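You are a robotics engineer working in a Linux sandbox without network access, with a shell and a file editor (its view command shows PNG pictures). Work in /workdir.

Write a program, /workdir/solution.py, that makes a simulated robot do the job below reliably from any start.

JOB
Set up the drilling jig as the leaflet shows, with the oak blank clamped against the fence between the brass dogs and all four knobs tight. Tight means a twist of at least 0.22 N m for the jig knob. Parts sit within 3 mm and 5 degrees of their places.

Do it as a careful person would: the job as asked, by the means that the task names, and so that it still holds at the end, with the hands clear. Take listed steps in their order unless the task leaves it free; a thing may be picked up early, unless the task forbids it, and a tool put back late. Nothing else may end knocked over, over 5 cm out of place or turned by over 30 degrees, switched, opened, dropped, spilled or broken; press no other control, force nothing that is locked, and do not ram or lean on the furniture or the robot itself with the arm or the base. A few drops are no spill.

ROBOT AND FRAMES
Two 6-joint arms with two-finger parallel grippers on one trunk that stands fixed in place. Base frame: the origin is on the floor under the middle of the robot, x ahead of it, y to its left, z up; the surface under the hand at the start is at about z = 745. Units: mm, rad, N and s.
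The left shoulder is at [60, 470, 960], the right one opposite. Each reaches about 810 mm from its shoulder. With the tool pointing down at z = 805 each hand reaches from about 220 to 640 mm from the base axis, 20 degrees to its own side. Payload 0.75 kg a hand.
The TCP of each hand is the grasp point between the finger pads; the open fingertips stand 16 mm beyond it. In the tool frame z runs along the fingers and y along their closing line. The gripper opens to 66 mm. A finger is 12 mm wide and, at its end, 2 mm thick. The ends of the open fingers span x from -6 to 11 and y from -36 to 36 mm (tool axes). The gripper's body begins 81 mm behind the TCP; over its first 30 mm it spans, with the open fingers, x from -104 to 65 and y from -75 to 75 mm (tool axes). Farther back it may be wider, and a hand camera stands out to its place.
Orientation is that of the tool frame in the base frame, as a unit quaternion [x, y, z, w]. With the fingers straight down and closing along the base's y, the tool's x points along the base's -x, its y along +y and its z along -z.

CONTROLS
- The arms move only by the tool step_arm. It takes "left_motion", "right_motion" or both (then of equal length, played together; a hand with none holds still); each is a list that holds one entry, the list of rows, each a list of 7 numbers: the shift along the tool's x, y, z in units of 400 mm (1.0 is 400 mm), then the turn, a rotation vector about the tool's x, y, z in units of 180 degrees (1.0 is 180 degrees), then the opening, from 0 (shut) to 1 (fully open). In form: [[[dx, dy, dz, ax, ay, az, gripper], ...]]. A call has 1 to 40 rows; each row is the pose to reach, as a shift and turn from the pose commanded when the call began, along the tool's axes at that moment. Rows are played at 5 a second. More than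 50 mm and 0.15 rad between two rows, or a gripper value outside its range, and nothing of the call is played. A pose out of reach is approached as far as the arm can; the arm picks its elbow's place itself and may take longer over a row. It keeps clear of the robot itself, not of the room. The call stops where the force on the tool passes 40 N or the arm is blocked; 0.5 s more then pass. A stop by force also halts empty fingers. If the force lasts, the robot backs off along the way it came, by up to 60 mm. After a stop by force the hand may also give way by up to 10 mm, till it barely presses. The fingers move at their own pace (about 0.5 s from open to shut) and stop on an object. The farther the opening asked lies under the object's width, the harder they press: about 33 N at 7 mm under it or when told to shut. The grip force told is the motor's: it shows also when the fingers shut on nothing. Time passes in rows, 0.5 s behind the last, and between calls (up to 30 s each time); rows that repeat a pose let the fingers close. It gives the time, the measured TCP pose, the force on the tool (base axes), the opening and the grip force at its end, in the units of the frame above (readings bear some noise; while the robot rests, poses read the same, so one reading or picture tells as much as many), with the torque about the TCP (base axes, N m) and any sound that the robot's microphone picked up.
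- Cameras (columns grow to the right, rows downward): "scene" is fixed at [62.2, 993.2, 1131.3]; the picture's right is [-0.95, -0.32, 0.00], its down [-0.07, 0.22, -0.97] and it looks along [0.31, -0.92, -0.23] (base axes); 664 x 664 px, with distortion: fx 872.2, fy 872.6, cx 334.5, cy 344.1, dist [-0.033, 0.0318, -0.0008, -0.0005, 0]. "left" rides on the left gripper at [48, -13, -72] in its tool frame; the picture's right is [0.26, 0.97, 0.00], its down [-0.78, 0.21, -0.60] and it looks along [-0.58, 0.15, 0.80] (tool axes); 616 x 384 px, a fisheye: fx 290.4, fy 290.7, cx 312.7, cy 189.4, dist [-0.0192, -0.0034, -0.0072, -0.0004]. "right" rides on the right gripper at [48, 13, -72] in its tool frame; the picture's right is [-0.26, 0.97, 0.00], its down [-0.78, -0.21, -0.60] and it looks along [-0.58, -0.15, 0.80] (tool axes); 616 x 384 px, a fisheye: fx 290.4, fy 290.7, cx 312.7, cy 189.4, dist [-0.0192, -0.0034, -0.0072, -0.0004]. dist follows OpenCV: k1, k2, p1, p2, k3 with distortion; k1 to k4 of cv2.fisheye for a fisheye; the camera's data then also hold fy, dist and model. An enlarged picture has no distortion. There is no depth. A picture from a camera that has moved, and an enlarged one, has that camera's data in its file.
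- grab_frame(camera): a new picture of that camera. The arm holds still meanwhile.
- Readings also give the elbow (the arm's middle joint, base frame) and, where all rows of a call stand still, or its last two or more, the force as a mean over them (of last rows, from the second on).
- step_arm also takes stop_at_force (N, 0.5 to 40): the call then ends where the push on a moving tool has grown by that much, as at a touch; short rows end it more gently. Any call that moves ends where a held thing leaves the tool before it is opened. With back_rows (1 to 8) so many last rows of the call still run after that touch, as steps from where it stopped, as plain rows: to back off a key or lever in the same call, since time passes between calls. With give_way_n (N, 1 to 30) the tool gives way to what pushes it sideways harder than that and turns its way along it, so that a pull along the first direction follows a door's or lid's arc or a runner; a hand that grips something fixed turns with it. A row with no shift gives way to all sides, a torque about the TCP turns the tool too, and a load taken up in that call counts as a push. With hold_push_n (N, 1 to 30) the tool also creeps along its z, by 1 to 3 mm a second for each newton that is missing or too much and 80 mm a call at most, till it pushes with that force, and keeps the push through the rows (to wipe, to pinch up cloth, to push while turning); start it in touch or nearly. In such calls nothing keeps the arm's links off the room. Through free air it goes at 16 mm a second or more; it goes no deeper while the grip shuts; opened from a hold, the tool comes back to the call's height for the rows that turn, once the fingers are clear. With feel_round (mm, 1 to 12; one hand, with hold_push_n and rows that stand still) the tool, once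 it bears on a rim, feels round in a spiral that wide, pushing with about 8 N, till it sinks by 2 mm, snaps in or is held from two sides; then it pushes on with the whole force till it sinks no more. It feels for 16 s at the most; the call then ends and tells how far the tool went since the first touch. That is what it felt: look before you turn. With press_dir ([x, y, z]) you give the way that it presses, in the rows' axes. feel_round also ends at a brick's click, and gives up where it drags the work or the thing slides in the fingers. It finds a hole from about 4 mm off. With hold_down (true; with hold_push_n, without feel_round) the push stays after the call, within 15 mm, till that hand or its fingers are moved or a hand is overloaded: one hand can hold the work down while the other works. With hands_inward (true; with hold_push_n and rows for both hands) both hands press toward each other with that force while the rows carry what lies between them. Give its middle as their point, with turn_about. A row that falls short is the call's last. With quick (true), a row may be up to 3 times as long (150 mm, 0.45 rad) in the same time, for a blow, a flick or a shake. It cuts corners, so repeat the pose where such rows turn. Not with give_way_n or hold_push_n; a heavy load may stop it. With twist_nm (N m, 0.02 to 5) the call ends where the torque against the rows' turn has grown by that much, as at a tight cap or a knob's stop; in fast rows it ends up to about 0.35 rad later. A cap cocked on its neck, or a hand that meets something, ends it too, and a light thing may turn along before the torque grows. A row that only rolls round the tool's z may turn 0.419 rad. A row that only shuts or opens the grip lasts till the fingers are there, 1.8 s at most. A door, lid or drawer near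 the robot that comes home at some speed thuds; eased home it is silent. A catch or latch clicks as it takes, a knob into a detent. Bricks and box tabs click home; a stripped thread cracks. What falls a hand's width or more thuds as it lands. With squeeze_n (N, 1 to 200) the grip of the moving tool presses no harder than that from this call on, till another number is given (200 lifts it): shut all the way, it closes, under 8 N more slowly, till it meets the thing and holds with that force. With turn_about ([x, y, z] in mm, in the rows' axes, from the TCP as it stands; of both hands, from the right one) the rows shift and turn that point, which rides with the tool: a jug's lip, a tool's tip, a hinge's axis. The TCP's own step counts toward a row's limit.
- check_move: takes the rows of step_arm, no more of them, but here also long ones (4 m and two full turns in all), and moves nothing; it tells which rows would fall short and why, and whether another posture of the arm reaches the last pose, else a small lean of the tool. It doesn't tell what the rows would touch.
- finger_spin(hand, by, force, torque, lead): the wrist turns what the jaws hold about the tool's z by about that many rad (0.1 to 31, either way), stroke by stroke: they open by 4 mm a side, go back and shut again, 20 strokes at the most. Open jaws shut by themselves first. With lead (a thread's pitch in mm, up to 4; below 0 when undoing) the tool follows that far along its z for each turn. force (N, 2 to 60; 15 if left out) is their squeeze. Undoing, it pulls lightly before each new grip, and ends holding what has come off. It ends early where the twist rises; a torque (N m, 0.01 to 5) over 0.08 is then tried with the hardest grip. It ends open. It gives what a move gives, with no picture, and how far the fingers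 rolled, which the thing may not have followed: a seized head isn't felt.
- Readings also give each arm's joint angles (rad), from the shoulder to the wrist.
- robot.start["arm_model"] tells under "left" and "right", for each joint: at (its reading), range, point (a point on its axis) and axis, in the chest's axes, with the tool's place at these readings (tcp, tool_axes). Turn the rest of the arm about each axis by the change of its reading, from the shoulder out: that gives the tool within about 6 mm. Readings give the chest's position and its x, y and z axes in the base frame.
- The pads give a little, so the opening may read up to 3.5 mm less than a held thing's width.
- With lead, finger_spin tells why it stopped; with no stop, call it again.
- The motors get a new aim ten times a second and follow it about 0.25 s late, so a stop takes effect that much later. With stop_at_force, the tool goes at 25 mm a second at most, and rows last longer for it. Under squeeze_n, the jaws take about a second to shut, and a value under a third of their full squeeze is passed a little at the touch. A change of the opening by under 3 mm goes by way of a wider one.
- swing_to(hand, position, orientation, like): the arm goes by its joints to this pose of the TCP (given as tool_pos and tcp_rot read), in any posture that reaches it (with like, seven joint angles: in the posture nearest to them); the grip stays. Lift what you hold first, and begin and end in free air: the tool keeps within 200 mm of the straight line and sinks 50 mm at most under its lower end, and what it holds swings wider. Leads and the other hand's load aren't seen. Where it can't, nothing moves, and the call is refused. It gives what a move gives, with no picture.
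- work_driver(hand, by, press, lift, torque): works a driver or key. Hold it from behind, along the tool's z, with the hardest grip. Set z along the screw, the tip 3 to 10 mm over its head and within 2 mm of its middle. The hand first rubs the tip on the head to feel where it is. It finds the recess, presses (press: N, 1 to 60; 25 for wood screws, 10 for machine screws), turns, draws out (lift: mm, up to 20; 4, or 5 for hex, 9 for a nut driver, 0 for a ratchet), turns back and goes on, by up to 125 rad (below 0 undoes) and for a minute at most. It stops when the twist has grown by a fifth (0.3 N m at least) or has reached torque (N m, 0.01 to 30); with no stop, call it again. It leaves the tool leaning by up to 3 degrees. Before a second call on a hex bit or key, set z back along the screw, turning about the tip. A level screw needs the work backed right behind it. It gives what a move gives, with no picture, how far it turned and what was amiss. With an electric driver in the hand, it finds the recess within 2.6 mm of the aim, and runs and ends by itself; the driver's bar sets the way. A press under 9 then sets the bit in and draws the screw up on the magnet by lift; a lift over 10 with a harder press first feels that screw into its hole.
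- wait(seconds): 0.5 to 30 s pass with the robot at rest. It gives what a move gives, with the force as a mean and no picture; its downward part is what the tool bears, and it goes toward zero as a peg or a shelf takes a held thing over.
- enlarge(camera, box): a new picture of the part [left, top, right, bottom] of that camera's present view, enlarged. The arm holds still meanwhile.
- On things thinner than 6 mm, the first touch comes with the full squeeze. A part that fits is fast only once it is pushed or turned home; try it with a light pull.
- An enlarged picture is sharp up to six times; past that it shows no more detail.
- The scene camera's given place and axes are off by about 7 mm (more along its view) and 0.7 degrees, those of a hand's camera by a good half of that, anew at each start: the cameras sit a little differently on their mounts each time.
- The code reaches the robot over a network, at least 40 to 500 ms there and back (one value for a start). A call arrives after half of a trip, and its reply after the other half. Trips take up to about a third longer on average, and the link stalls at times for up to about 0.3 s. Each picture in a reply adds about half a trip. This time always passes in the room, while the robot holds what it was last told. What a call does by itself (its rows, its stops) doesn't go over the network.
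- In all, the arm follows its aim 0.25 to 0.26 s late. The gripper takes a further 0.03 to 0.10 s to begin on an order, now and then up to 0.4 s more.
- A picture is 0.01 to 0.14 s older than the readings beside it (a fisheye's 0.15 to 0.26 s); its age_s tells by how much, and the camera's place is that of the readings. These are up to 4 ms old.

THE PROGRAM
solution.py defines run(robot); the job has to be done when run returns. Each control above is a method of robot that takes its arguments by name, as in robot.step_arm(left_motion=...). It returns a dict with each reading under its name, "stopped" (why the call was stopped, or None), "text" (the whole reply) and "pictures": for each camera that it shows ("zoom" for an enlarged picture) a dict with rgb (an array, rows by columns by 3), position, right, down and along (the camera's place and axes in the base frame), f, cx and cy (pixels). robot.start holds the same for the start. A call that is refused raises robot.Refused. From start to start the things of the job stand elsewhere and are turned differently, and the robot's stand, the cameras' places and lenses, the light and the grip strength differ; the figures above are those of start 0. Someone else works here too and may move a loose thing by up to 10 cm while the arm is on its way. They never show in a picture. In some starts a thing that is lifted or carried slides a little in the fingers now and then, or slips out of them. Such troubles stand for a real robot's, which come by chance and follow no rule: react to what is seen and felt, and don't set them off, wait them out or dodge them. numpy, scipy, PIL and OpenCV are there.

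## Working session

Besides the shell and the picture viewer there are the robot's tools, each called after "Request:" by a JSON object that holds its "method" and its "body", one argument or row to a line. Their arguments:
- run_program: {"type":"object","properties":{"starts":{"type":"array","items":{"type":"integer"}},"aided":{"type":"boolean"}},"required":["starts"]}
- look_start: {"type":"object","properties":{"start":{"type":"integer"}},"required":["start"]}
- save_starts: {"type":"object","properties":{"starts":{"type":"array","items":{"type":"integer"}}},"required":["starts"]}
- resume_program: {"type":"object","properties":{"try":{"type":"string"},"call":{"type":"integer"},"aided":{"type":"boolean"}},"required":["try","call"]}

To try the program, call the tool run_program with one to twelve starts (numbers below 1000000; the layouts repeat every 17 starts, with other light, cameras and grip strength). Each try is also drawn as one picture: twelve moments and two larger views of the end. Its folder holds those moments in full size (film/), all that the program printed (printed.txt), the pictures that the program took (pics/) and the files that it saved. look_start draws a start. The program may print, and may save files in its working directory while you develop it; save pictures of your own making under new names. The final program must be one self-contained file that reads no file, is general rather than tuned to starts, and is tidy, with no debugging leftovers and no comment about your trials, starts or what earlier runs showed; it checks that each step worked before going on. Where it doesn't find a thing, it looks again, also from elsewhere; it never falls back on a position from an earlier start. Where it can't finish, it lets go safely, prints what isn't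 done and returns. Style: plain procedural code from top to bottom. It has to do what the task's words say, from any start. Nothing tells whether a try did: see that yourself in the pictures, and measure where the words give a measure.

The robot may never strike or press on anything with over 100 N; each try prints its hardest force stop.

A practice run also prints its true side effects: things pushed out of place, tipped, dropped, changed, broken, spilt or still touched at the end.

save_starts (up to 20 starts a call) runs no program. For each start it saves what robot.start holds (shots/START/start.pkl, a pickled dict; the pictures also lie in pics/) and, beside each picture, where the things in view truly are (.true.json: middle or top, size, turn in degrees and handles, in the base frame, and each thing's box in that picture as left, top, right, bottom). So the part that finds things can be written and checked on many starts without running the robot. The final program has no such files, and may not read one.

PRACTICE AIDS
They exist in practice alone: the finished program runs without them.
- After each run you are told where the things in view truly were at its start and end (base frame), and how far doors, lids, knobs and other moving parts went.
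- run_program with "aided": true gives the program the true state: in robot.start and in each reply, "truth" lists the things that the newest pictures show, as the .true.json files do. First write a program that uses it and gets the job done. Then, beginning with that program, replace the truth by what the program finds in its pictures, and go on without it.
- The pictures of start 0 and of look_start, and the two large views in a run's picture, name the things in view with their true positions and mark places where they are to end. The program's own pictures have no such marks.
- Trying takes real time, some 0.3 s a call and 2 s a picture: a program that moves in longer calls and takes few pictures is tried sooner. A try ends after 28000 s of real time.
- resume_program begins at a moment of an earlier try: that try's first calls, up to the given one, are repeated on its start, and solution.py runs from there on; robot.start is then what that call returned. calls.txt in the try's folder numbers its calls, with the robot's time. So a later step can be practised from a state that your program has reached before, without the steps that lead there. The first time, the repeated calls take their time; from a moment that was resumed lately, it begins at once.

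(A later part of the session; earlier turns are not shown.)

```bash
cd /workdir/src; cat p6.py
```

```text
# ---------------------------------------------------------------- handling

SHOULDER_ONLY = np.eye(6)[1]


def joints_along(h, poses):
    """Joint targets for poses near by, without those that are out of reach or beyond the wrist's stop."""
    targets = [ARMS[h]['q']]
    for q in (joints_near(h, T) for T in poses):
        if q is not None and np.abs(q - targets[-1]).max() < 2.5:
            targets.append(q)
    return targets[1:] or targets


def line_to(h, T):
    """Joint targets along the straight line to a pose near by."""
    start = true_pose(h)
    d = gap(start, T)
    count = int(length(d[:3]) / 15 + length(d[3:]) / 0.15) + 1
    return joints_along(h, [pose(start[:3, 3] + d[:3] * s, rot(d[3:] * s) @ start[:3, :3]) for s in np.arange(1, count + 1) / count])


def move_to(h, T, pace, **options):
    return not drive(h, line_to(h, T), pace, **options)['stopped']


def lever(h, point):
    """How a point of the tool moves, and how the tool turns, with each joint."""
    T, J = chain(h, ARMS[h]['q'], True)
    return np.vstack([J[:3] + np.cross(J[3:].T, T[:3, :3] @ point).T, J[3:]])


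def miss_below(h, T, point):
    """By how much a point would miss its place in T if the shoulder alone lowered it, and that shoulder angle."""
    now, arc = true_pose(h), lever(h, point)[:, 1]
    miss = np.r_[apply(T, point) - apply(now, point), gap(now, T)[3:]]
    return miss - arc * miss[2] / arc[2], miss[2] / arc[2]


def wrist_step(h, point, miss):
    L, weight = lever(h, point), np.array([1, 1, 0, 15, 15, 80])
    L = L - np.outer(L[:, 1], L[2]) / L[2, 1]
    return np.r_[0, 0, 0, np.linalg.lstsq(L[:, 3:] * weight[:, None], miss * weight, rcond=None)[0]]


def poise(h, T, point, height, pace):
    """Go to where the shoulder alone would lower the tool by height onto T."""
    q = joints_near(h, T)
    if q is not None:
        move_to(h, true_pose(h, q + SHOULDER_ONLY * height / lever(h, point)[2, 1]), pace)


def line_up(h, T, point, within, turn_within=0.02):
    """The big joints stick and jump, so the wrist does the fine aiming over T."""
    for _ in range(6):
        miss, fall = miss_below(h, T, point)
        if length(miss[:2]) > 3.5 or length(miss[3:5]) > 0.03 or fall < 0.003:
            poise(h, T, point, 12, 4.0)
            poise(h, T, point, 6, 2.0)
        elif length(miss[:2]) > within or abs(miss[5]) > turn_within:
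            drive(h, [ARMS[h]['q'] + wrist_step(h, point, miss)], 1.0)
        else:
            break


def shoulder(h, angle, pace=2.0):
    return drive(h, [ARMS[h]['q'] + angle * SHOULDER_ONLY], pace, free=False)


def dab(h, T, point, push=0.011):
    """Lower the tool onto T by the shoulder, and on by an angle that presses with a few newtons."""
    return shoulder(h, miss_below(h, T, point)[1] + push)


def stir(h, T, point, radius, turn, phase):
    """Keep pressing and rub the point round its place in T."""
    arm, miss = ARMS[h], miss_below(h, T, point)[0]
    ring = [np.r_[radius * size * rot((phase + k * 1.1) * Z) @ X, 0, 0, turn * np.sin(1.9 * k + phase)]
            for k, size in enumerate([0.4, 0.6, 0.8, 1, 1, 1, 1, 1, 0.7, 0.5, 0])]
    commands = np.array(lead(h, arm['q'], [arm['q'] + wrist_step(h, point, miss + step) for step in ring], 9.0)[0])
    commands[:, 1] = arm['command'][1] + 0.002
    return send(h, commands)


def set_fingers(h, opening, rows=4, **options):
    arm = ARMS[h]
    send(h, [arm['q'] + arm['lag'][:, 0]] * rows, float(np.clip(opening, 0, FULL_OPENING)), **options)
    return arm['width']


def holding(h):
    arm = ARMS[h]
    return -5 < arm['width'] - arm['held']['width'] < 3.5


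def flipped(h):
    """Whether a washer has tipped over between the fingers, so that they hold it by its faces."""
    return ARMS[h]['held']['kind'] == 'washer' and 0.8 < ARMS[h]['width'] < 4


def held_pose(h):
    return true_pose(h) @ ARMS[h]['held']['grip']


def widest_opening(part, T, width):
    """Share the free room round the part between the inside and the outside of the fingers."""
    heights = height_map(things(part))
    for extra in (14, 11, 8, 6):
        if headroom(widened(heights, extra // 2 - 1), apply(T, fingers(width + extra))) > 0.5:
            return min(width + extra, FULL_OPENING)
    return width + 4


def withdraw(h, opening=FULL_OPENING):
    """Draw the fingers out backwards, and rise."""
    T = true_pose(h)
    back = Z - T[:3, 2]
    move_to(h, shifted(T, back / length(back) * 22), 7.0, free=False)
    move_to(h, shifted(T, back / length(back) * 22 + 26 * Z), 13.0, opening=opening, rest=2)


def lose(part, T):
    """Note that a part is not at T, where it was thought to be."""
    part.update(pose=None, home=None, last=T)
    for arm in ARMS.values():
        if arm['held'] is part:
            arm['held'] = None


def find_again(part, T, view):
    """The pose of a part that is to be picked up, from a close view; None if it is not there."""
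    kind, others = part['kind'], things(part)
    spread = (4, 4, 1, 1, 1, 4 if SHAPES[kind]['period'] or abs(T[2, 2]) < 0.5 else 0.01)
    if kind == 'washer' and T[2, 2] < 0.94:
        spread = (4, 4, 1, 6, 6, 6)
    fits = [fit(kind, T, [view], spread, (10, 7, 4, 3, 2, 2), others, by_colour=2)]
    if fits[0]['match'] < 0.85:
        fits += [fit(kind, shifted(T, [dx, dy, 0]), [view], spread, (7, 4, 3, 2, 2), others) for dx, dy in product((0, -4, 4), repeat=2)]
    found = max(fits, key=lambda f: f['match'] * f['good'])
    if kind == 'arm':
        reverse = fit(kind, found['pose'] @ spin(np.pi), [view], spread, (4, 3, 2, 2), others)
        found = reverse if reverse['match'] > found['match'] + 0.04 else found
    fill = filled(kind, found['pose'], [view], others)
    WORLD['log'].append(('pick', view, kind, found))  # dev
    print('pick', kind, view['hand'], 'tilt %.0f' % np.degrees(np.arccos(-view['tool'][2, 2])), T[:3, 3], gap(T, found['pose'])[:3], 'match %.2f seen %.2f fill %.2f' % (found['match'], found['seen'], fill))  # dev
    there = belief(kind, found['match'], fill * 2.2) > 0.52 or (kind == 'washer' and found['match'] > 0.7)
    return found['pose'] if there else None


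def pick(plan):
    """Look at the part once more from close by, grasp it and lift it clear."""
    part, h, G, width = plan['part'], plan['hand'], plan['grasp']['pose'], plan['grasp']['width']
    arm = ARMS[h]
    part['failed'].append(plan['key'])
    if not travel(h, shifted(plan['source'] @ G, 48 * Z), FULL_OPENING):
        return False
    found = find_again(part, plan['source'], look(h))
    if found is None:
        WORLD['refuted'].append((part['kind'], middle_of(part['kind'], part['pose'])))
        lose(part, part['pose'])
        return False
    part['pose'], T = found, found @ G
    if length(gap(found, plan['source'])[3:]) > 2:
        return False
    move_to(h, shifted(T, 22 * Z), 13.0, opening=widest_opening(part, T, width))
    poise(h, T, 10 * Z, 6, 4.0)
    line_up(h, T, 10 * Z, 1.0, 0.03)
    for _ in range(2):
        if miss_below(h, T, 10 * Z)[1] > 0.002:
            dab(h, T, 10 * Z, 0.0)
    miss = apply(T, 10 * Z) - apply(true_pose(h), 10 * Z)  # dev
    opening = arm['opening']
    if plan['grasp'].get('scrapes') or miss_below(h, T, 10 * Z)[1] > 0.006:
        dab(h, T, 10 * Z, 0.012 * plan['grasp'].get('scrapes', 0))
        send(h, [arm['command']] * 5, 0)
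    else:
        set_fingers(h, 0, 5)
    grip = inv(true_pose(h)) @ part['pose']
    grip[1, 3] -= apply(grip, apply(G, 12 * Z))[1]
    width = width if plan['grasp']['exact'] else float(np.clip(arm['width'] + 1, width - 5, width + 3))
    part.update(grip=grip, settled=grip, width=width, last=part['pose'], pose=None)
    arm['held'] = part
    print('  miss', miss, apply(T, 10 * Z) - apply(true_pose(h), 10 * Z), 'width', arm['width'])  # dev
    if holding(h) or flipped(h):
        move_to(h, shifted(true_pose(h), 30 * Z), 10.0, free=False)
    if flipped(h):
        shed(h)
    elif not holding(h):
        lose(part, part['last'])
        set_fingers(h, opening)
        withdraw(h)
    return arm['held'] is part


def let_go(h, spare=4.0):
    """Open the fingers a little and draw them out."""
    part, T = ARMS[h]['held'], held_pose(h)
    if holding(h):
        part['pose'], ARMS[h]['held'] = T, None
    else:
        lose(part, T)
    set_fingers(h, part['width'] + spare)
    withdraw(h)


def measure_grip(h, view):
    """Correct where the held part sits in the fingers from a picture of it: near where it settled there,
    unless the picture clearly shows that it has slid or swung."""
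    part, tool, others = ARMS[h]['held'], view['tool'], things()
    kind, reaches = part['kind'], (8, 6, 4, 3, 2, 2)
    spread = (2, 0.7, 0.6, 1.2, 1.2, 1.5) if kind in ('dog', 'post') else (2, 0.7, 1.5, 1.5, 3, 1.5)
    found = fit(kind, tool @ part['settled'], [view], spread, reaches, others, tool)
    if found['match'] < 0.8:
        starts = [tool @ about(8 * Z, [dx, 0, dz, 0, swing, 0]) @ part['settled']
                  for dx, dz, swing in product((-5, 0, 5), (-4, 0, 5), (-0.3, -0.12, 0, 0.12, 0.3))]
        other = max((fit(kind, T, [view], (3, 1, 3, 2, 6, 2), reaches, others, tool) for T in starts), key=lambda f: f['good'] * f['match'])
        print('  regrip? %.2f %d -> %.2f %d' % (found['match'], found['good'], other['match'], other['good']), gap(found['pose'], other['pose']) * [1, 1, 1, 57, 57, 57])  # dev
        if other['match'] > max(found['match'] + 0.15, 0.65) and other['good'] > max(1.15 * found['good'], 18):
            found, part['settled'] = other, inv(tool) @ other['pose']
    WORLD['log'].append(('grip', view, kind, found))  # dev
    print('  grip', gap(part['grip'], inv(tool) @ found['pose']) * [1, 1, 1, 57, 57, 57], 'match %.2f good %d' % (found['match'], found['good']))  # dev
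    part['grip'] = inv(tool) @ found['pose']


def fits_there(h, T):
    """Whether the arm reaches T with the gripper's body clear."""
    return joints_for(h, T) is not None and headroom(height_map(things()), apply(T, BODY)) > 2


def move_plate(T):
    """Note the plate's new place, and with it that of all that is on it."""
    WORLD['plate']['pose'] = pose([*T[:2, 3], MAT], rot(heading(T) * Z))
    for part in mounted():
        part['pose'] = WORLD['plate']['pose'] @ part['home']


def in_the_way():
    return things(WORLD['plate']) + [(arm['held']['kind'], held_pose(h)) for h, arm in ARMS.items() if arm['held']]


def measure_plate(view):
    """The plate's pose as this view shows it, or None if it is not where it was. The fence, once on, shows it too."""
    plate, riders = WORLD['plate'], [('fence', part['home']) for part in mounted() if part['kind'] == 'fence']
    found = fit('plate', plate['pose'], [view], (1.3, 1.3, 0.8, 0.2, 0.2, 0.5), (8, 5, 3, 2, 2), in_the_way(), riders=riders)
    WORLD['log'].append(('plate', view, 'plate', found))  # dev
    print('  plate', gap(plate['pose'], found['pose']) * [1, 1, 1, 57, 57, 57], 'match %.2f good %d' % (found['match'], found['good']), np.sqrt(np.diag(found['covariance']))[:3])  # dev
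    if found['match'] < 0.5:
        return None
    move_plate(found['pose'])
    return found['pose']


def follow_plate(view):
    """Fit the plate where it was, or else some centimetres from there, with all that is on it."""
    best, held = dict(match=-1, good=1), [(arm['held']['kind'], held_pose(h)) for h, arm in ARMS.items() if arm['held']]
    for dx, dy, turn in sorted(product((0, -14, 14, -28, 28), (0, -14, 14, -28, 28), (0, -0.07, 0.07)), key=length):
        if best['match'] < 0.75:
            T = WORLD['plate']['pose'] @ pose([dx, dy, 0], rot(turn * Z))
            found = fit('plate', T, [view], (5, 5, 1, 0.25, 0.25, 2), (12, 8, 5, 3, 2, 2), [(p['kind'], T @ p['home']) for p in mounted()] + held)
            best = max(best, found, key=lambda f: f['match'] * f['good'])
    return best


def overview(h):
    """Measure the whole plate, and the fence on it, from farther away; returns the view."""
    plate = WORLD['plate']
    for yaw in (0.0, 0.6, -0.6):
        centre = apply(plate['pose'], [0, 0, 30])
        view = inspect(h, centre, 250 + 100 * abs(yaw), yaw) or views_of([centre], 300, yaw)[0]
        found = follow_plate(view)
        WORLD['log'].append(('over', view, 'plate', found))  # dev
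        print('  overview', gap(plate['pose'], found['pose']) * [1, 1, 1, 57, 57, 57], 'match %.2f good %d' % (found['match'], found['good']))  # dev
        found = found if found['match'] > 0.6 else search_plate(view)
        if found:
            break
    else:
        raise GaveUp('the plate is not to be seen')
    move_plate(found['pose'])
    for part in mounted():
        if part['kind'] == 'fence':
            fence = fit('fence', found['pose'] @ part['home'], [view], (1, 1, 0.2, 0.1, 0.1, 0.5), (5, 3, 2, 2), things(part, plate))
            print('  fence', gap(part['home'], inv(found['pose']) @ fence['pose']) * [1, 1, 1, 57, 57, 57], 'match %.2f' % fence['match'])  # dev
            part['home'] = inv(found['pose']) @ fence['pose']
    return view


def set_down(h, spot, lands):
    """Lower the held part to a pose from which it comes to rest as lands, and let it go.
    If it has swung too far in the fingers for that, it is let go as it hangs."""
    part = ARMS[h]['held']
    planned = spot @ GRASPS[part['kind']][part['failed'][-1][1]]['pose']
    travel(h, shifted(planned, 30 * Z))
    if holding(h):
        measure_grip(h, look(h))
        T, points = spot @ inv(part['grip']), part_points(part['kind'])
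        if not fits_there(h, T):
            T = shifted(planned, (apply(spot, points)[:, 2].min() - apply(planned @ part['grip'], points)[:, 2].min()) * Z)
        poise(h, T, part['grip'][:3, 3], 6, 5.0)
        dab(h, T, part['grip'][:3, 3], 0.005)
    print('  set down', spot[:3, 3], gap(spot, held_pose(h)) * [1, 1, 1, 57, 57, 57])  # dev
    if flipped(h):
        shed(h)
    else:
        let_go(h, 8.0)
    if part['pose'] is not None:
        part['pose'] = pose([*part['pose'][:2, 3], lands[2, 3]], lands[:3, :3])


def shed(h):
    """The part has tipped over between the fingers: let it fall from low over a free spot, leaning so that it lands flat."""
    part = ARMS[h]['held']
    kind, key, maps = part['kind'], part['failed'][-1], clearance_maps(things())
    holds = [hold for spot in free_spots(kind, pose(), maps, 30) for hold in holds_at(kind, shifted(spot, 14 * Z), maps, [key]).values()]
    if holds:
        spot = min(holds, key=lambda hold: hold[0])[1]
        travel(h, spot @ spin(0.4, X) @ GRASPS[kind][key[1]]['pose'])
    let_go(h, 8.0)


# ---------------------------------------------------------------- putting parts in

# free: where the part is let go, from its home; stages: how far above that it meets an edge, how
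# widely it is stirred and turned there to find its way in, and the height to which it then goes down
FITS = {
    'insert': dict(free=(0, 0, 9), stages=[(9, 1.2, 0.012, 0)]),
    'fence': dict(free=(0, 0, 0), stages=[(49, 1.0, 0.008, 0)]),
    'blank': dict(free=(-20, 0, 8), stages=[(12, 1.2, 0.01, 0)]),
    'arm': dict(free=(0, 0, 0), stages=[(27, 1.3, 0, 15), (9, 0, 0.035, 0)]),
    'dog': dict(free=(0, 0, 0), stages=[(18, 1.3, 0, 0)]),
    'post': dict(free=(0, 0, 0), stages=[(18, 1.3, 0, 0)]),
    'washer': dict(free=(0, 0, 4.5), stages=[(8.5, 1.2, 0, 0)]),
    'knob': dict(free=(0, 0, 11), stages=[(0, 1.2, 0, None)]),
}


def end_heights(h, seat):
    """How high the ends of the held part's underside are over its seat."""
    _, _, half_x, half_y, _, _ = SHAPES[ARMS[h]['held']['kind']]['solids'][0]
    return apply(held_pose(h), np.outer([-0.8, 0.8], X) * half_x * bool(half_y))[:, 2] - seat[2, 3]


def height_over(h, seat):
    return end_heights(h, seat).max()


def has_sunk(h, seat, level, enough):
    """Whether the pressed part has passed the edge at that level; in doubt it is pressed on from where it is."""
    if level - enough < height_over(h, seat) < level - 1.8:
        shoulder(h, 0.01)
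    return height_over(h, seat) < level - enough


def find_way_in(h, seat_of, level, radius, turn, down_to):
    """Dab the part onto its seat, and then all round it, until it sinks past the edge at that level and on down to a height."""
    part, seat, enough = ARMS[h]['held'], seat_of(False), 3.0 if down_to is None else 4.0
    for attempt in range(12):
        if attempt:
            shoulder(h, -0.015, 3.0)
        if attempt % 2 == 1 and holding(h):
            seat = seat_of(True)
        wide, phase = np.sqrt(max(attempt - 1, 0)) * 0.6, 2.4 * attempt
        aim = seat @ pose(wide * radius * rot(phase * Z) @ X, rot(wide * turn * np.sin(1.7 * phase) * Z))
        T, foot = shifted(aim @ inv(part['grip']), level * Z), part['grip'][:3, 3]
        if not holding(h) or not fits_there(h, T):
            return False
        line_up(h, T, foot, 0.5, turn / 2 or 0.03)
        before = miss_below(h, T, foot)[0]  # dev
        dab(h, T, foot)
        if height_over(h, seat) > level - 0.3:
            dab(h, T, foot, 0.016)
        print('  dab', attempt, 'aim', gap(seat, aim)[[0, 1, 5]] * [1, 1, 57], 'poised', -before[[0, 1, 3, 4, 5]] * [1, 1, 57, 57, 57], 'landed', (gap(seat, held_pose(h)) - level * np.r_[Z, 0, 0, 0]) * [1, 1, 1, 57, 57, 57], 'F', WORLD['robot'].log[-1]['r'][h + '_ft_force'][2])  # dev
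        if not has_sunk(h, seat, level, enough):
            stir(h, T, foot, radius, turn, phase)
            print('    stirred', (gap(seat, held_pose(h)) - level * np.r_[Z, 0, 0, 0]) * [1, 1, 1, 57, 57, 57], 'F', WORLD['robot'].log[-1]['r'][h + '_ft_force'][2])  # dev
            if not has_sunk(h, seat, level, enough):
                continue
        if down_to is None or sink(h, seat, down_to) < max(down_to + 5, level - 9):
            return holding(h)
        print('  not in', end_heights(h, seat))  # dev
        move_to(h, shifted(true_pose(h), (level + 2 - end_heights(h, seat).min()) * Z), 4.0, free=False)
    return False


def sink(h, seat, level):
    """Lower the part step by step to a height over its seat, stirring it where it sticks; returns the height reached.
    A long part may only have tipped in the fingers, with one end caught, which a picture shows."""
    part, stuck = ARMS[h]['held'], 0
    while stuck < 3 and holding(h):
        now, before = held_pose(h), height_over(h, seat)
        height = max(level - 1.5 * (level == 0), before - 10)
        T = pose([*(now[:2, 3] + seat[:2, 3]) / 2, seat[2, 3] + height], seat[:3, :3]) @ inv(part['grip'])
        move_to(h, T, 3.5, free=False)
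        print('  sink', (gap(seat, held_pose(h)) - level * np.r_[Z, 0, 0, 0]) * [1, 1, 1, 57, 57, 57], 'F', WORLD['robot'].log[-1]['r'][h + '_ft_force'])  # dev
        if height_over(h, seat) < level + 2.5:
            break
        if height_over(h, seat) > before - 3:
            stuck += 1
            stir(h, true_pose(h), part['grip'][:3, 3], 0.8, 0, stuck)
    if SHAPES[part['kind']]['solids'][0][3] and holding(h):
        measure_grip(h, look(h))
        print('  ends', end_heights(h, seat) - level)  # dev
    return height_over(h, seat)


def seat_finder(plan):
    """A function that gives the pose at which the part is to be let go, if asked from a new picture."""
    h, relative, plates = plan['hand'], inv(WORLD['plate']['pose']) @ plan['target'], [WORLD['plate']['pose']]

    def seat_of(anew):
        if anew:
            view = look(h)
            measure_grip(h, view)
            found = measure_plate(view)
            WORLD['plate']['astray'] = found is None
            plates.append(WORLD['plate']['pose'] if found is None else found)
        return plates[-1] @ relative
    return seat_of


def approach(plan, seat_of):
    """Carry the part over its place, measure both and come down close."""
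    h, part = plan['hand'], plan['part']
    level, relative = FITS[part['kind']]['stages'][0][0], inv(WORLD['plate']['pose']) @ plan['target']
    for attempt in range(2):
        if attempt:
            overview(h)
        if not travel(h, shifted(WORLD['plate']['pose'] @ relative @ inv(part['grip']), (level + 22) * Z)) or not holding(h):
            return False
        seat = seat_of(True)
        if not WORLD['plate']['astray']:
            break
    poise(h, shifted(seat @ inv(part['grip']), level * Z), part['grip'][:3, 3], 6, 3.5)
    return holding(h)


def put_in(plan):
    """Bring the held part to its seat; says whether it is there, ready to be let go."""
    h, kind, seat_of = plan['hand'], plan['part']['kind'], seat_finder(plan)
    if not approach(plan, seat_of):
        return False
    if kind == 'knob':
        return start_thread(h, seat_of)
    return all(find_way_in(h, seat_of, *stage) for stage in FITS[kind]['stages'])


# shifts (x, z) and turns from a place, from which fits begin when a part is checked there
CHECKS = {'insert': [(0, 0, 0)], 'washer': [(0, 0, 0), (0, 2.5, 0)],
          'knob': list(product([0], (0, -2.5, 2.5), (0, 0.35, -0.35))),
          'blank': list(product((0, -4, -8), (0, 4), (0, 0.06, -0.06))),
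          **{kind: [(0, dz, 0) for dz in (0, 4, 8, 13, 19, 25, 31, 37, 43) if dz <= FITS[kind]['stages'][0][0] + 1]
             for kind in ('fence', 'arm', 'dog', 'post')}}


def see_at(part, place, view):
    """Fit a part near a place on the plate; the result's pose is in the plate's frame.
    In its pocket the insert shows as an inlay, outlined all round by a dark gap."""
    kind, plate = part['kind'].replace('insert', 'inlay'), measure_plate(view)
    plate = WORLD['plate']['pose'] if plate is None else plate
    play = {'blank': 4.0, 'knob': 1.5}.get(kind, 0.6)
    fits = [fit(kind, plate @ shifted(place, [dx, 0, dz]) @ spin(turn), [view], (play, play, 3, 2, 2, 20 if kind == 'knob' else 2),
                (8, 5, 3, 2, 2), things(part), plate) for dx, dz, turn in CHECKS[part['kind']]]
    found = max(fits, key=lambda f: f['match'] * min(f['good'], 25))
    fill = 1.0 if kind == 'washer' else filled(kind, found['pose'], [view], things(part))
    WORLD['log'].append(('home', view, kind, found))  # dev
    print('  home', gap(place, inv(plate) @ found['pose']) * [1, 1, 1, 57, 57, 57], 'match %.2f good %d fill %.2f' % (found['match'], found['good'], fill))  # dev
    sight = view['camera'][:3, 3] - apply(found['pose'], 40 * Z)
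    vague = kind in ('dog', 'post') and (length(sight[:2]) < 0.33 * sight[2] or found['good'] < 16)
    sure = found['match'] * min(1.0, fill / 0.45) > 0.52 and found['good'] > 10 and not vague
    return dict(found, pose=inv(plate) @ found['pose'], world=found['pose'], sure=sure)


def check_at(h, part, place):
    """The fit of a part near a place on the plate, from here or else from other sides; None if it is not there."""
    found = see_at(part, place, look(h))
    for yaw in (0.0, 0.7, -0.7):
        if not found['sure']:
            for view in views_of([apply(WORLD['plate']['pose'], place[:3, 3] + 15 * Z)], 170, yaw, 15 if not yaw else 5):
                found = see_at(part, place, view)
    return found if found['sure'] else None
```

```bash
cd /workdir/src; cat p5.py; grep -n "MAT\b" p1.py p2.py p3.py p7.py
```

```text
# ---------------------------------------------------------------- choosing grasps

# width between the pads; heights of the fingertips and of the pads' contact in the part's frame (fingertips
# that are higher than the contact go on down till they scrape the ground); places along the part
HOLDS = {
    'insert': dict(width=50, depths=[(10, 14)], along=[0]),
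    'fence': dict(width=28, depths=[(12, 24), (20, 28)], along=[0, 15, 30]),
    'blank': dict(width=50, depths=[(7, 12.5)], along=[0, 15, 30]),
    'arm': dict(width=24, depths=[(2.5, 8), (6.5, 10.5)], along=[-12, -30, 10, 30]),
    'dog': dict(width=19, depths=[(23, 31)], along=[0]),
    'post': dict(width=16, depths=[(21, 28)], along=[0]),
    'washer': dict(width=24, depths=[(-3, 1), (2.5, 1)], along=[0]),
    'knob': dict(width=37, depths=[(9, 17)], along=[0]),
}
TILTS = (0, 8, 15, 22, 30, 37, 45, -10, -20, -30, -45)
MARGINS = {10: 0.0, 6: 0.5, 3: 1.5, 1: 3.5}
EASY = 4.4
FIRST_TURN = 40 * DEG


def grasp_at(along, yaw, tilt, tip, contact):
    """The tool's pose in a part's frame, with the lowest corner of the fingertips at the height tip."""
    corner = 5.2 * abs(np.sin(tilt))
    back = max((contact - tip - corner) / np.cos(tilt), 1.5)
    height = tip + corner + back * np.cos(tilt)
    return hand_pose([along, 0, height], yaw, tilt) @ pose([-2.6, 0, back - 16])


def grasps(kind):
    """Ways to hold a part: a cost, the tool's pose in the part's frame, the width between the
    pads and whether the hold is exact enough to put the part in."""
    hold, options = HOLDS[kind], []
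    _, _, half_x, half_y, _, top = SHAPES[kind]['solids'][-1]
    for k, (tip, contact) in enumerate(hold['depths']):
        for n, along in enumerate(hold['along']):
            for yaw in {'arm': (0, np.pi), 'knob': (np.pi / 6,)}.get(kind, (0,)):
                for tilt in TILTS:
                    G = grasp_at(along if kind == 'arm' else -along * np.sign(tilt), yaw, tilt * DEG, tip, contact)
                    if kind == 'knob' and not tilt:
                        G[:2, 3] = 0
                    if tip > contact:
                        G[0, 3] += np.clip(tilt / 8, -3.5, 3.5)
                    body = apply(G, BODY)
                    over = (np.abs(body[:, 0]) < half_x + 8) & (np.abs(body[:, 1]) < (half_y or half_x) + 8)
                    if (tilt or not along or kind == 'arm') and not np.any(over & (body[:, 2] < top + 7)):
                        cost = (6 if kind == 'washer' else 0.8) * k + (0.4 if kind == 'arm' else 1.0) * n + (abs(tilt) / 18) ** 1.5 + (tilt < 0) * 0.3
                        options.append(dict(cost=cost, pose=G, width=hold['width'], exact=True, scrapes=tip > contact))
    return options + [dict(cost=cost, pose=G, width=width, exact=False) for cost, G, width in rough_grasps(kind)]


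def rough_grasps(kind):
    """Cost, pose and width of the holds that only serve to set a part down anew: where it lies on its side,
    leans on something or is hard to reach."""
    _, _, half_x, half_y, _, top = SHAPES[kind]['solids'][-1]
    if kind in ('dog', 'post'):
        return [(2.0, hand_pose([0, 0, 22], 0, tilt * DEG) @ pose([-2.6, 0, -11]), HOLDS[kind]['width'])
                for tilt in (-110, -90, -70, 70, 90, 110)]
    if kind == 'knob':
        return ([(2.5, hand_pose([0, 0, 17], 0, tilt * DEG) @ pose([-2.6, 0, -9]), 41) for tilt in range(-135, 136, 15)]
                + [(2.5, hand_pose([0, 0, 5], yaw, tilt * DEG) @ pose([-2.6, 0, -13]), 21) for tilt in (128, 135, 142) for yaw in (0, np.pi / 6)])
    options, aside = [], min(0.6 * half_x, 30)
    for roll, along, yaw, tilt in product(np.array([-90, -35, -15, -7, 0, 7, 15, 35, 90]) * DEG, (0, -aside, aside),
                                          (0, np.pi)[:1 + (kind == 'arm')], (0, 0.35, -0.35)):
        held = min(top, 16) if abs(roll) < 0.5 else top
        width = 2 * half_y * np.cos(roll) + held * abs(np.sin(roll))
        depth = 3 - half_y / 2 if abs(roll) > 1 else 3 + abs(roll) * 3
        G = pose([along, 0, top - held / 2], rot(roll * X)) @ hand_pose([0, 0, 0], yaw, tilt) @ pose([-2.6, 0, depth - 16])
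        if abs(roll) < 0.5:
            G = shifted(G, (top - (held - 2 if roll else 6) - apply(G, fingers(width + 4))[:, 2].min()) * Z)
        options.append((3.0 + abs(along) / 30 + abs(tilt), G, width))
    return options * bool(half_y)


GRASPS = {kind: grasps(kind) for kind in HOLDS}


def variants(kind, T, any_turn=False):
    """The poses that look the same as T, or that serve as well."""
    period = 0 if any_turn else SHAPES[kind]['period']
    if not period:
        level = np.cross(T[:3, 2], Z)
        if length(level) > 0.3:
            T = T @ spin(np.arctan2(-level @ T[:3, 0], level @ T[:3, 1]))
        period = np.pi / 12
    return [T @ spin(k * period) for k in range(round(2 * np.pi / period))]


def clearance_maps(items):
    heights = height_map(items)
    return {margin: widened(heights, margin) for margin in MARGINS}


def crowding(maps, T, opening):
    """A cost for how near the hand at T comes to its surroundings; infinite where it does not fit."""
    room = headroom(maps[6], apply(T, BODY))
    if room < 4:
        return np.inf
    tips = apply(T, fingers(opening))
    for margin, cost in MARGINS.items():
        if headroom(maps[margin], tips) > 0.5:
            return cost + max(0, 14 - room) / 8
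    return np.inf


def strain(h, T):
    """A cost for the arm's posture at T; infinite where it does not reach with some play."""
    q = joints_for(h, T, 0.03) if T[2, 2] < -0.5 and abs(T[2, 1]) < 0.85 else None
    if q is None or joints_for(h, shifted(T, 45 * Z)) is None:
        return np.inf
    return 3 * max(0, 0.85 - q[2]) + 4 * abs(T[2, 1]) + 20 * max(0, abs(T[2, 1]) - 0.68) + 0.15 * abs(q[5]) + 2 * max(0, abs(q[5]) - 2.7) + 0.3 * abs(q[3])


def holds_at(kind, T, maps, keys=None, turn=0.0):
    """For each hand and grasp that works on a part at T, and on through a turn, the cost and the look-alike pose to use."""
    options, alike = {}, variants(kind, T, bool(turn))
    for h, k in keys or [(h, k) for h in ARMS for k in range(len(GRASPS[kind]))]:
        grasp, best = GRASPS[kind][k], np.inf
        for cost, V in sorted(((strain(h, V @ grasp['pose']), V) for V in alike), key=lambda option: option[0]):
            if cost >= best:
                break
            cost += crowding(maps, V @ grasp['pose'], grasp['width'] + 4)
            if turn:
                end = V @ spin(turn) @ grasp['pose']
                cost = max(cost, strain(h, end) + crowding(maps, end, grasp['width'] + 4))
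            if cost < best and (not turn or abs(joints_for(h, end)[5] - joints_for(h, V @ grasp['pose'])[5]) < 2):
                best, options[h, k] = cost, (cost, V)
    return options


def effort(kind, holds):
    """The cost of the easiest of these holds."""
    return min((GRASPS[kind][k]['cost'] + cost for (_, k), (cost, _) in holds.items()), default=np.inf)


def carry_plan(part, sources, targets):
    """The cheapest grasp that works at both ends of a carry."""
    plans = [dict(cost=GRASPS[part['kind']][k]['cost'] + cost + targets[h, k][0] + 1.5 * part['failed'].count((h, k)),
                  part=part, hand=h, key=(h, k), grasp=GRASPS[part['kind']][k], source=source, target=targets[h, k][1])
             for (h, k), (cost, source) in sources.items() if (h, k) in targets]
    return min(plans, key=lambda plan: plan['cost'], default=dict(cost=np.inf))


def free_spots(kind, rest, maps, count):
    """Places on the mat or the plate with room for a part that rests so, spread evenly."""
    low, high = WORLD['mat']
    footing = apply(rest, part_points(kind))[::3] * [1, 1, 0]
    period = 2 * np.pi if rest[2, 2] < 0.5 else min(SHAPES[kind]['period'], np.pi) * bool(SHAPES[kind]['solids'][0][3])
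    places = [[x, y, MAT] for x in np.arange(low[0] + 25, high[0] - 24, 15) for y in np.arange(low[1] + 25, high[1] - 24, 15)]
    if kind == 'insert':
        places += list(apply(WORLD['plate']['pose'], [[-68, 0, 30], [-62, -112, 30], [-62, 112, 30]]))
    spots = []
    for place in places:
        for yaw in np.arange(0, period + 0.01, np.pi / 6):
            T = pose(place, rot(yaw * Z))
            points = apply(T, footing)
            if headroom(maps[10], points) > -1 and np.all(points[:, :2] > low + 4) and np.all(points[:, :2] < high - 4):
                spots.append(T)
    chosen, apart = [], np.full(len(spots), np.inf)
    turns = 2 * np.pi / (period or 1)
    marks = np.array([[*T[:3, 3] * [1, 1, 9], 70 * np.cos(turns * heading(T)), 70 * np.sin(turns * heading(T))] for T in spots])
    for _ in range(min(count, len(spots))):
        chosen.append(int(apart.argmax()))
        apart = np.minimum(apart, np.linalg.norm(marks - marks[chosen[-1]], axis=1))
    return [spots[k] for k in chosen]


def leaning(kind, roll):
    """A bar's pose on one long edge, from which it falls flat when let go."""
    half_y = SHAPES[kind]['solids'][0][3]
    return pose([0, np.sign(roll) * half_y * (np.cos(roll) - 1), half_y * abs(np.sin(roll))], rot(roll * X))


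def staging_plan(part, sources, targets, maps):
    """Set a part down where it can be taken anew: by the other hand, or the right way up."""
    kind, plans = part['kind'], []
    _, _, _, half_y, _, top = SHAPES[kind]['solids'][0]
    steepest = min(np.arctan(2 * half_y / top) - 4 * DEG, 50 * DEG)
    rolls = [0] if any(GRASPS[kind][k]['exact'] for _, k in sources) or not half_y else np.linspace(-steepest, steepest, 5)
    for spot in free_spots(kind, pose(), maps, 60):
        onward = carry_plan(new_part(kind), holds_at(kind, spot, maps, list(targets)), targets)['cost']
        for roll in rolls if onward < np.inf else ():
            first = carry_plan(part, sources, holds_at(kind, spot @ leaning(kind, roll), maps, list(sources)))
            plans.append(dict(first, cost=0.6 * first['cost'] + onward + 2, lands=spot))
    if kind in ('dog', 'post', 'knob') and part['pose'][2, 2] < 0.5 and all(plan['cost'] > 14 for plan in plans):
        rest = rests(kind)[1][0]
        for spot in free_spots(kind, rest, maps, 60):
            there = holds_at(kind, spot @ rest, maps)
            onward = carry_plan(new_part(kind), there, holds_at(kind, spot, maps, list(there)))['cost'] if there else np.inf
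            first = carry_plan(part, sources, there)
            plans.append(dict(first, cost=0.6 * first['cost'] + onward + 6, lands=spot @ rest))
    return min(plans, key=lambda plan: plan['cost'], default=dict(cost=np.inf))


def seats(kind, goal, maps):
    """The holds that are exact enough to put a part in at its goal."""
    exact = [(h, k) for h in ARMS for k, grasp in enumerate(GRASPS[kind]) if grasp['exact']]
    return holds_at(kind, goal, maps, exact, -FIRST_TURN * (kind == 'knob'))


def plan_for(part, goal):
    """Carry a part to its goal with one grasp if that is easy, or else by way of another place."""
    kind, maps = part['kind'], clearance_maps(things(part))
    sources, targets = holds_at(kind, part['pose'], maps), seats(kind, goal, maps)
    best = carry_plan(part, sources, targets)
    if best['cost'] > (50 if kind == 'washer' else EASY) and sources and targets:
        staged = staging_plan(part, sources, targets, maps)
        if staged['cost'] + 2 * part['staged'] < best['cost']:
            return staged
    return best
p1.py:14:TABLE, MAT = 745.0, 756.0
p2.py:365:    pale, count = from_above([view], 'plate', MAT + 30, low, high, 5)
p2.py:370:            start = pose([x + dx, y + dy, MAT], rot(yaw * Z))
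p3.py:70:    raise_map(heights, np.array([[x0, y0], [x1, y0], [x1, y1], [x0, y1]]), MAT)
p3.py:177:    WORLD['plate']['pose'] = pose([*unknowns[:2], MAT], rot(unknowns[2] * Z))
```

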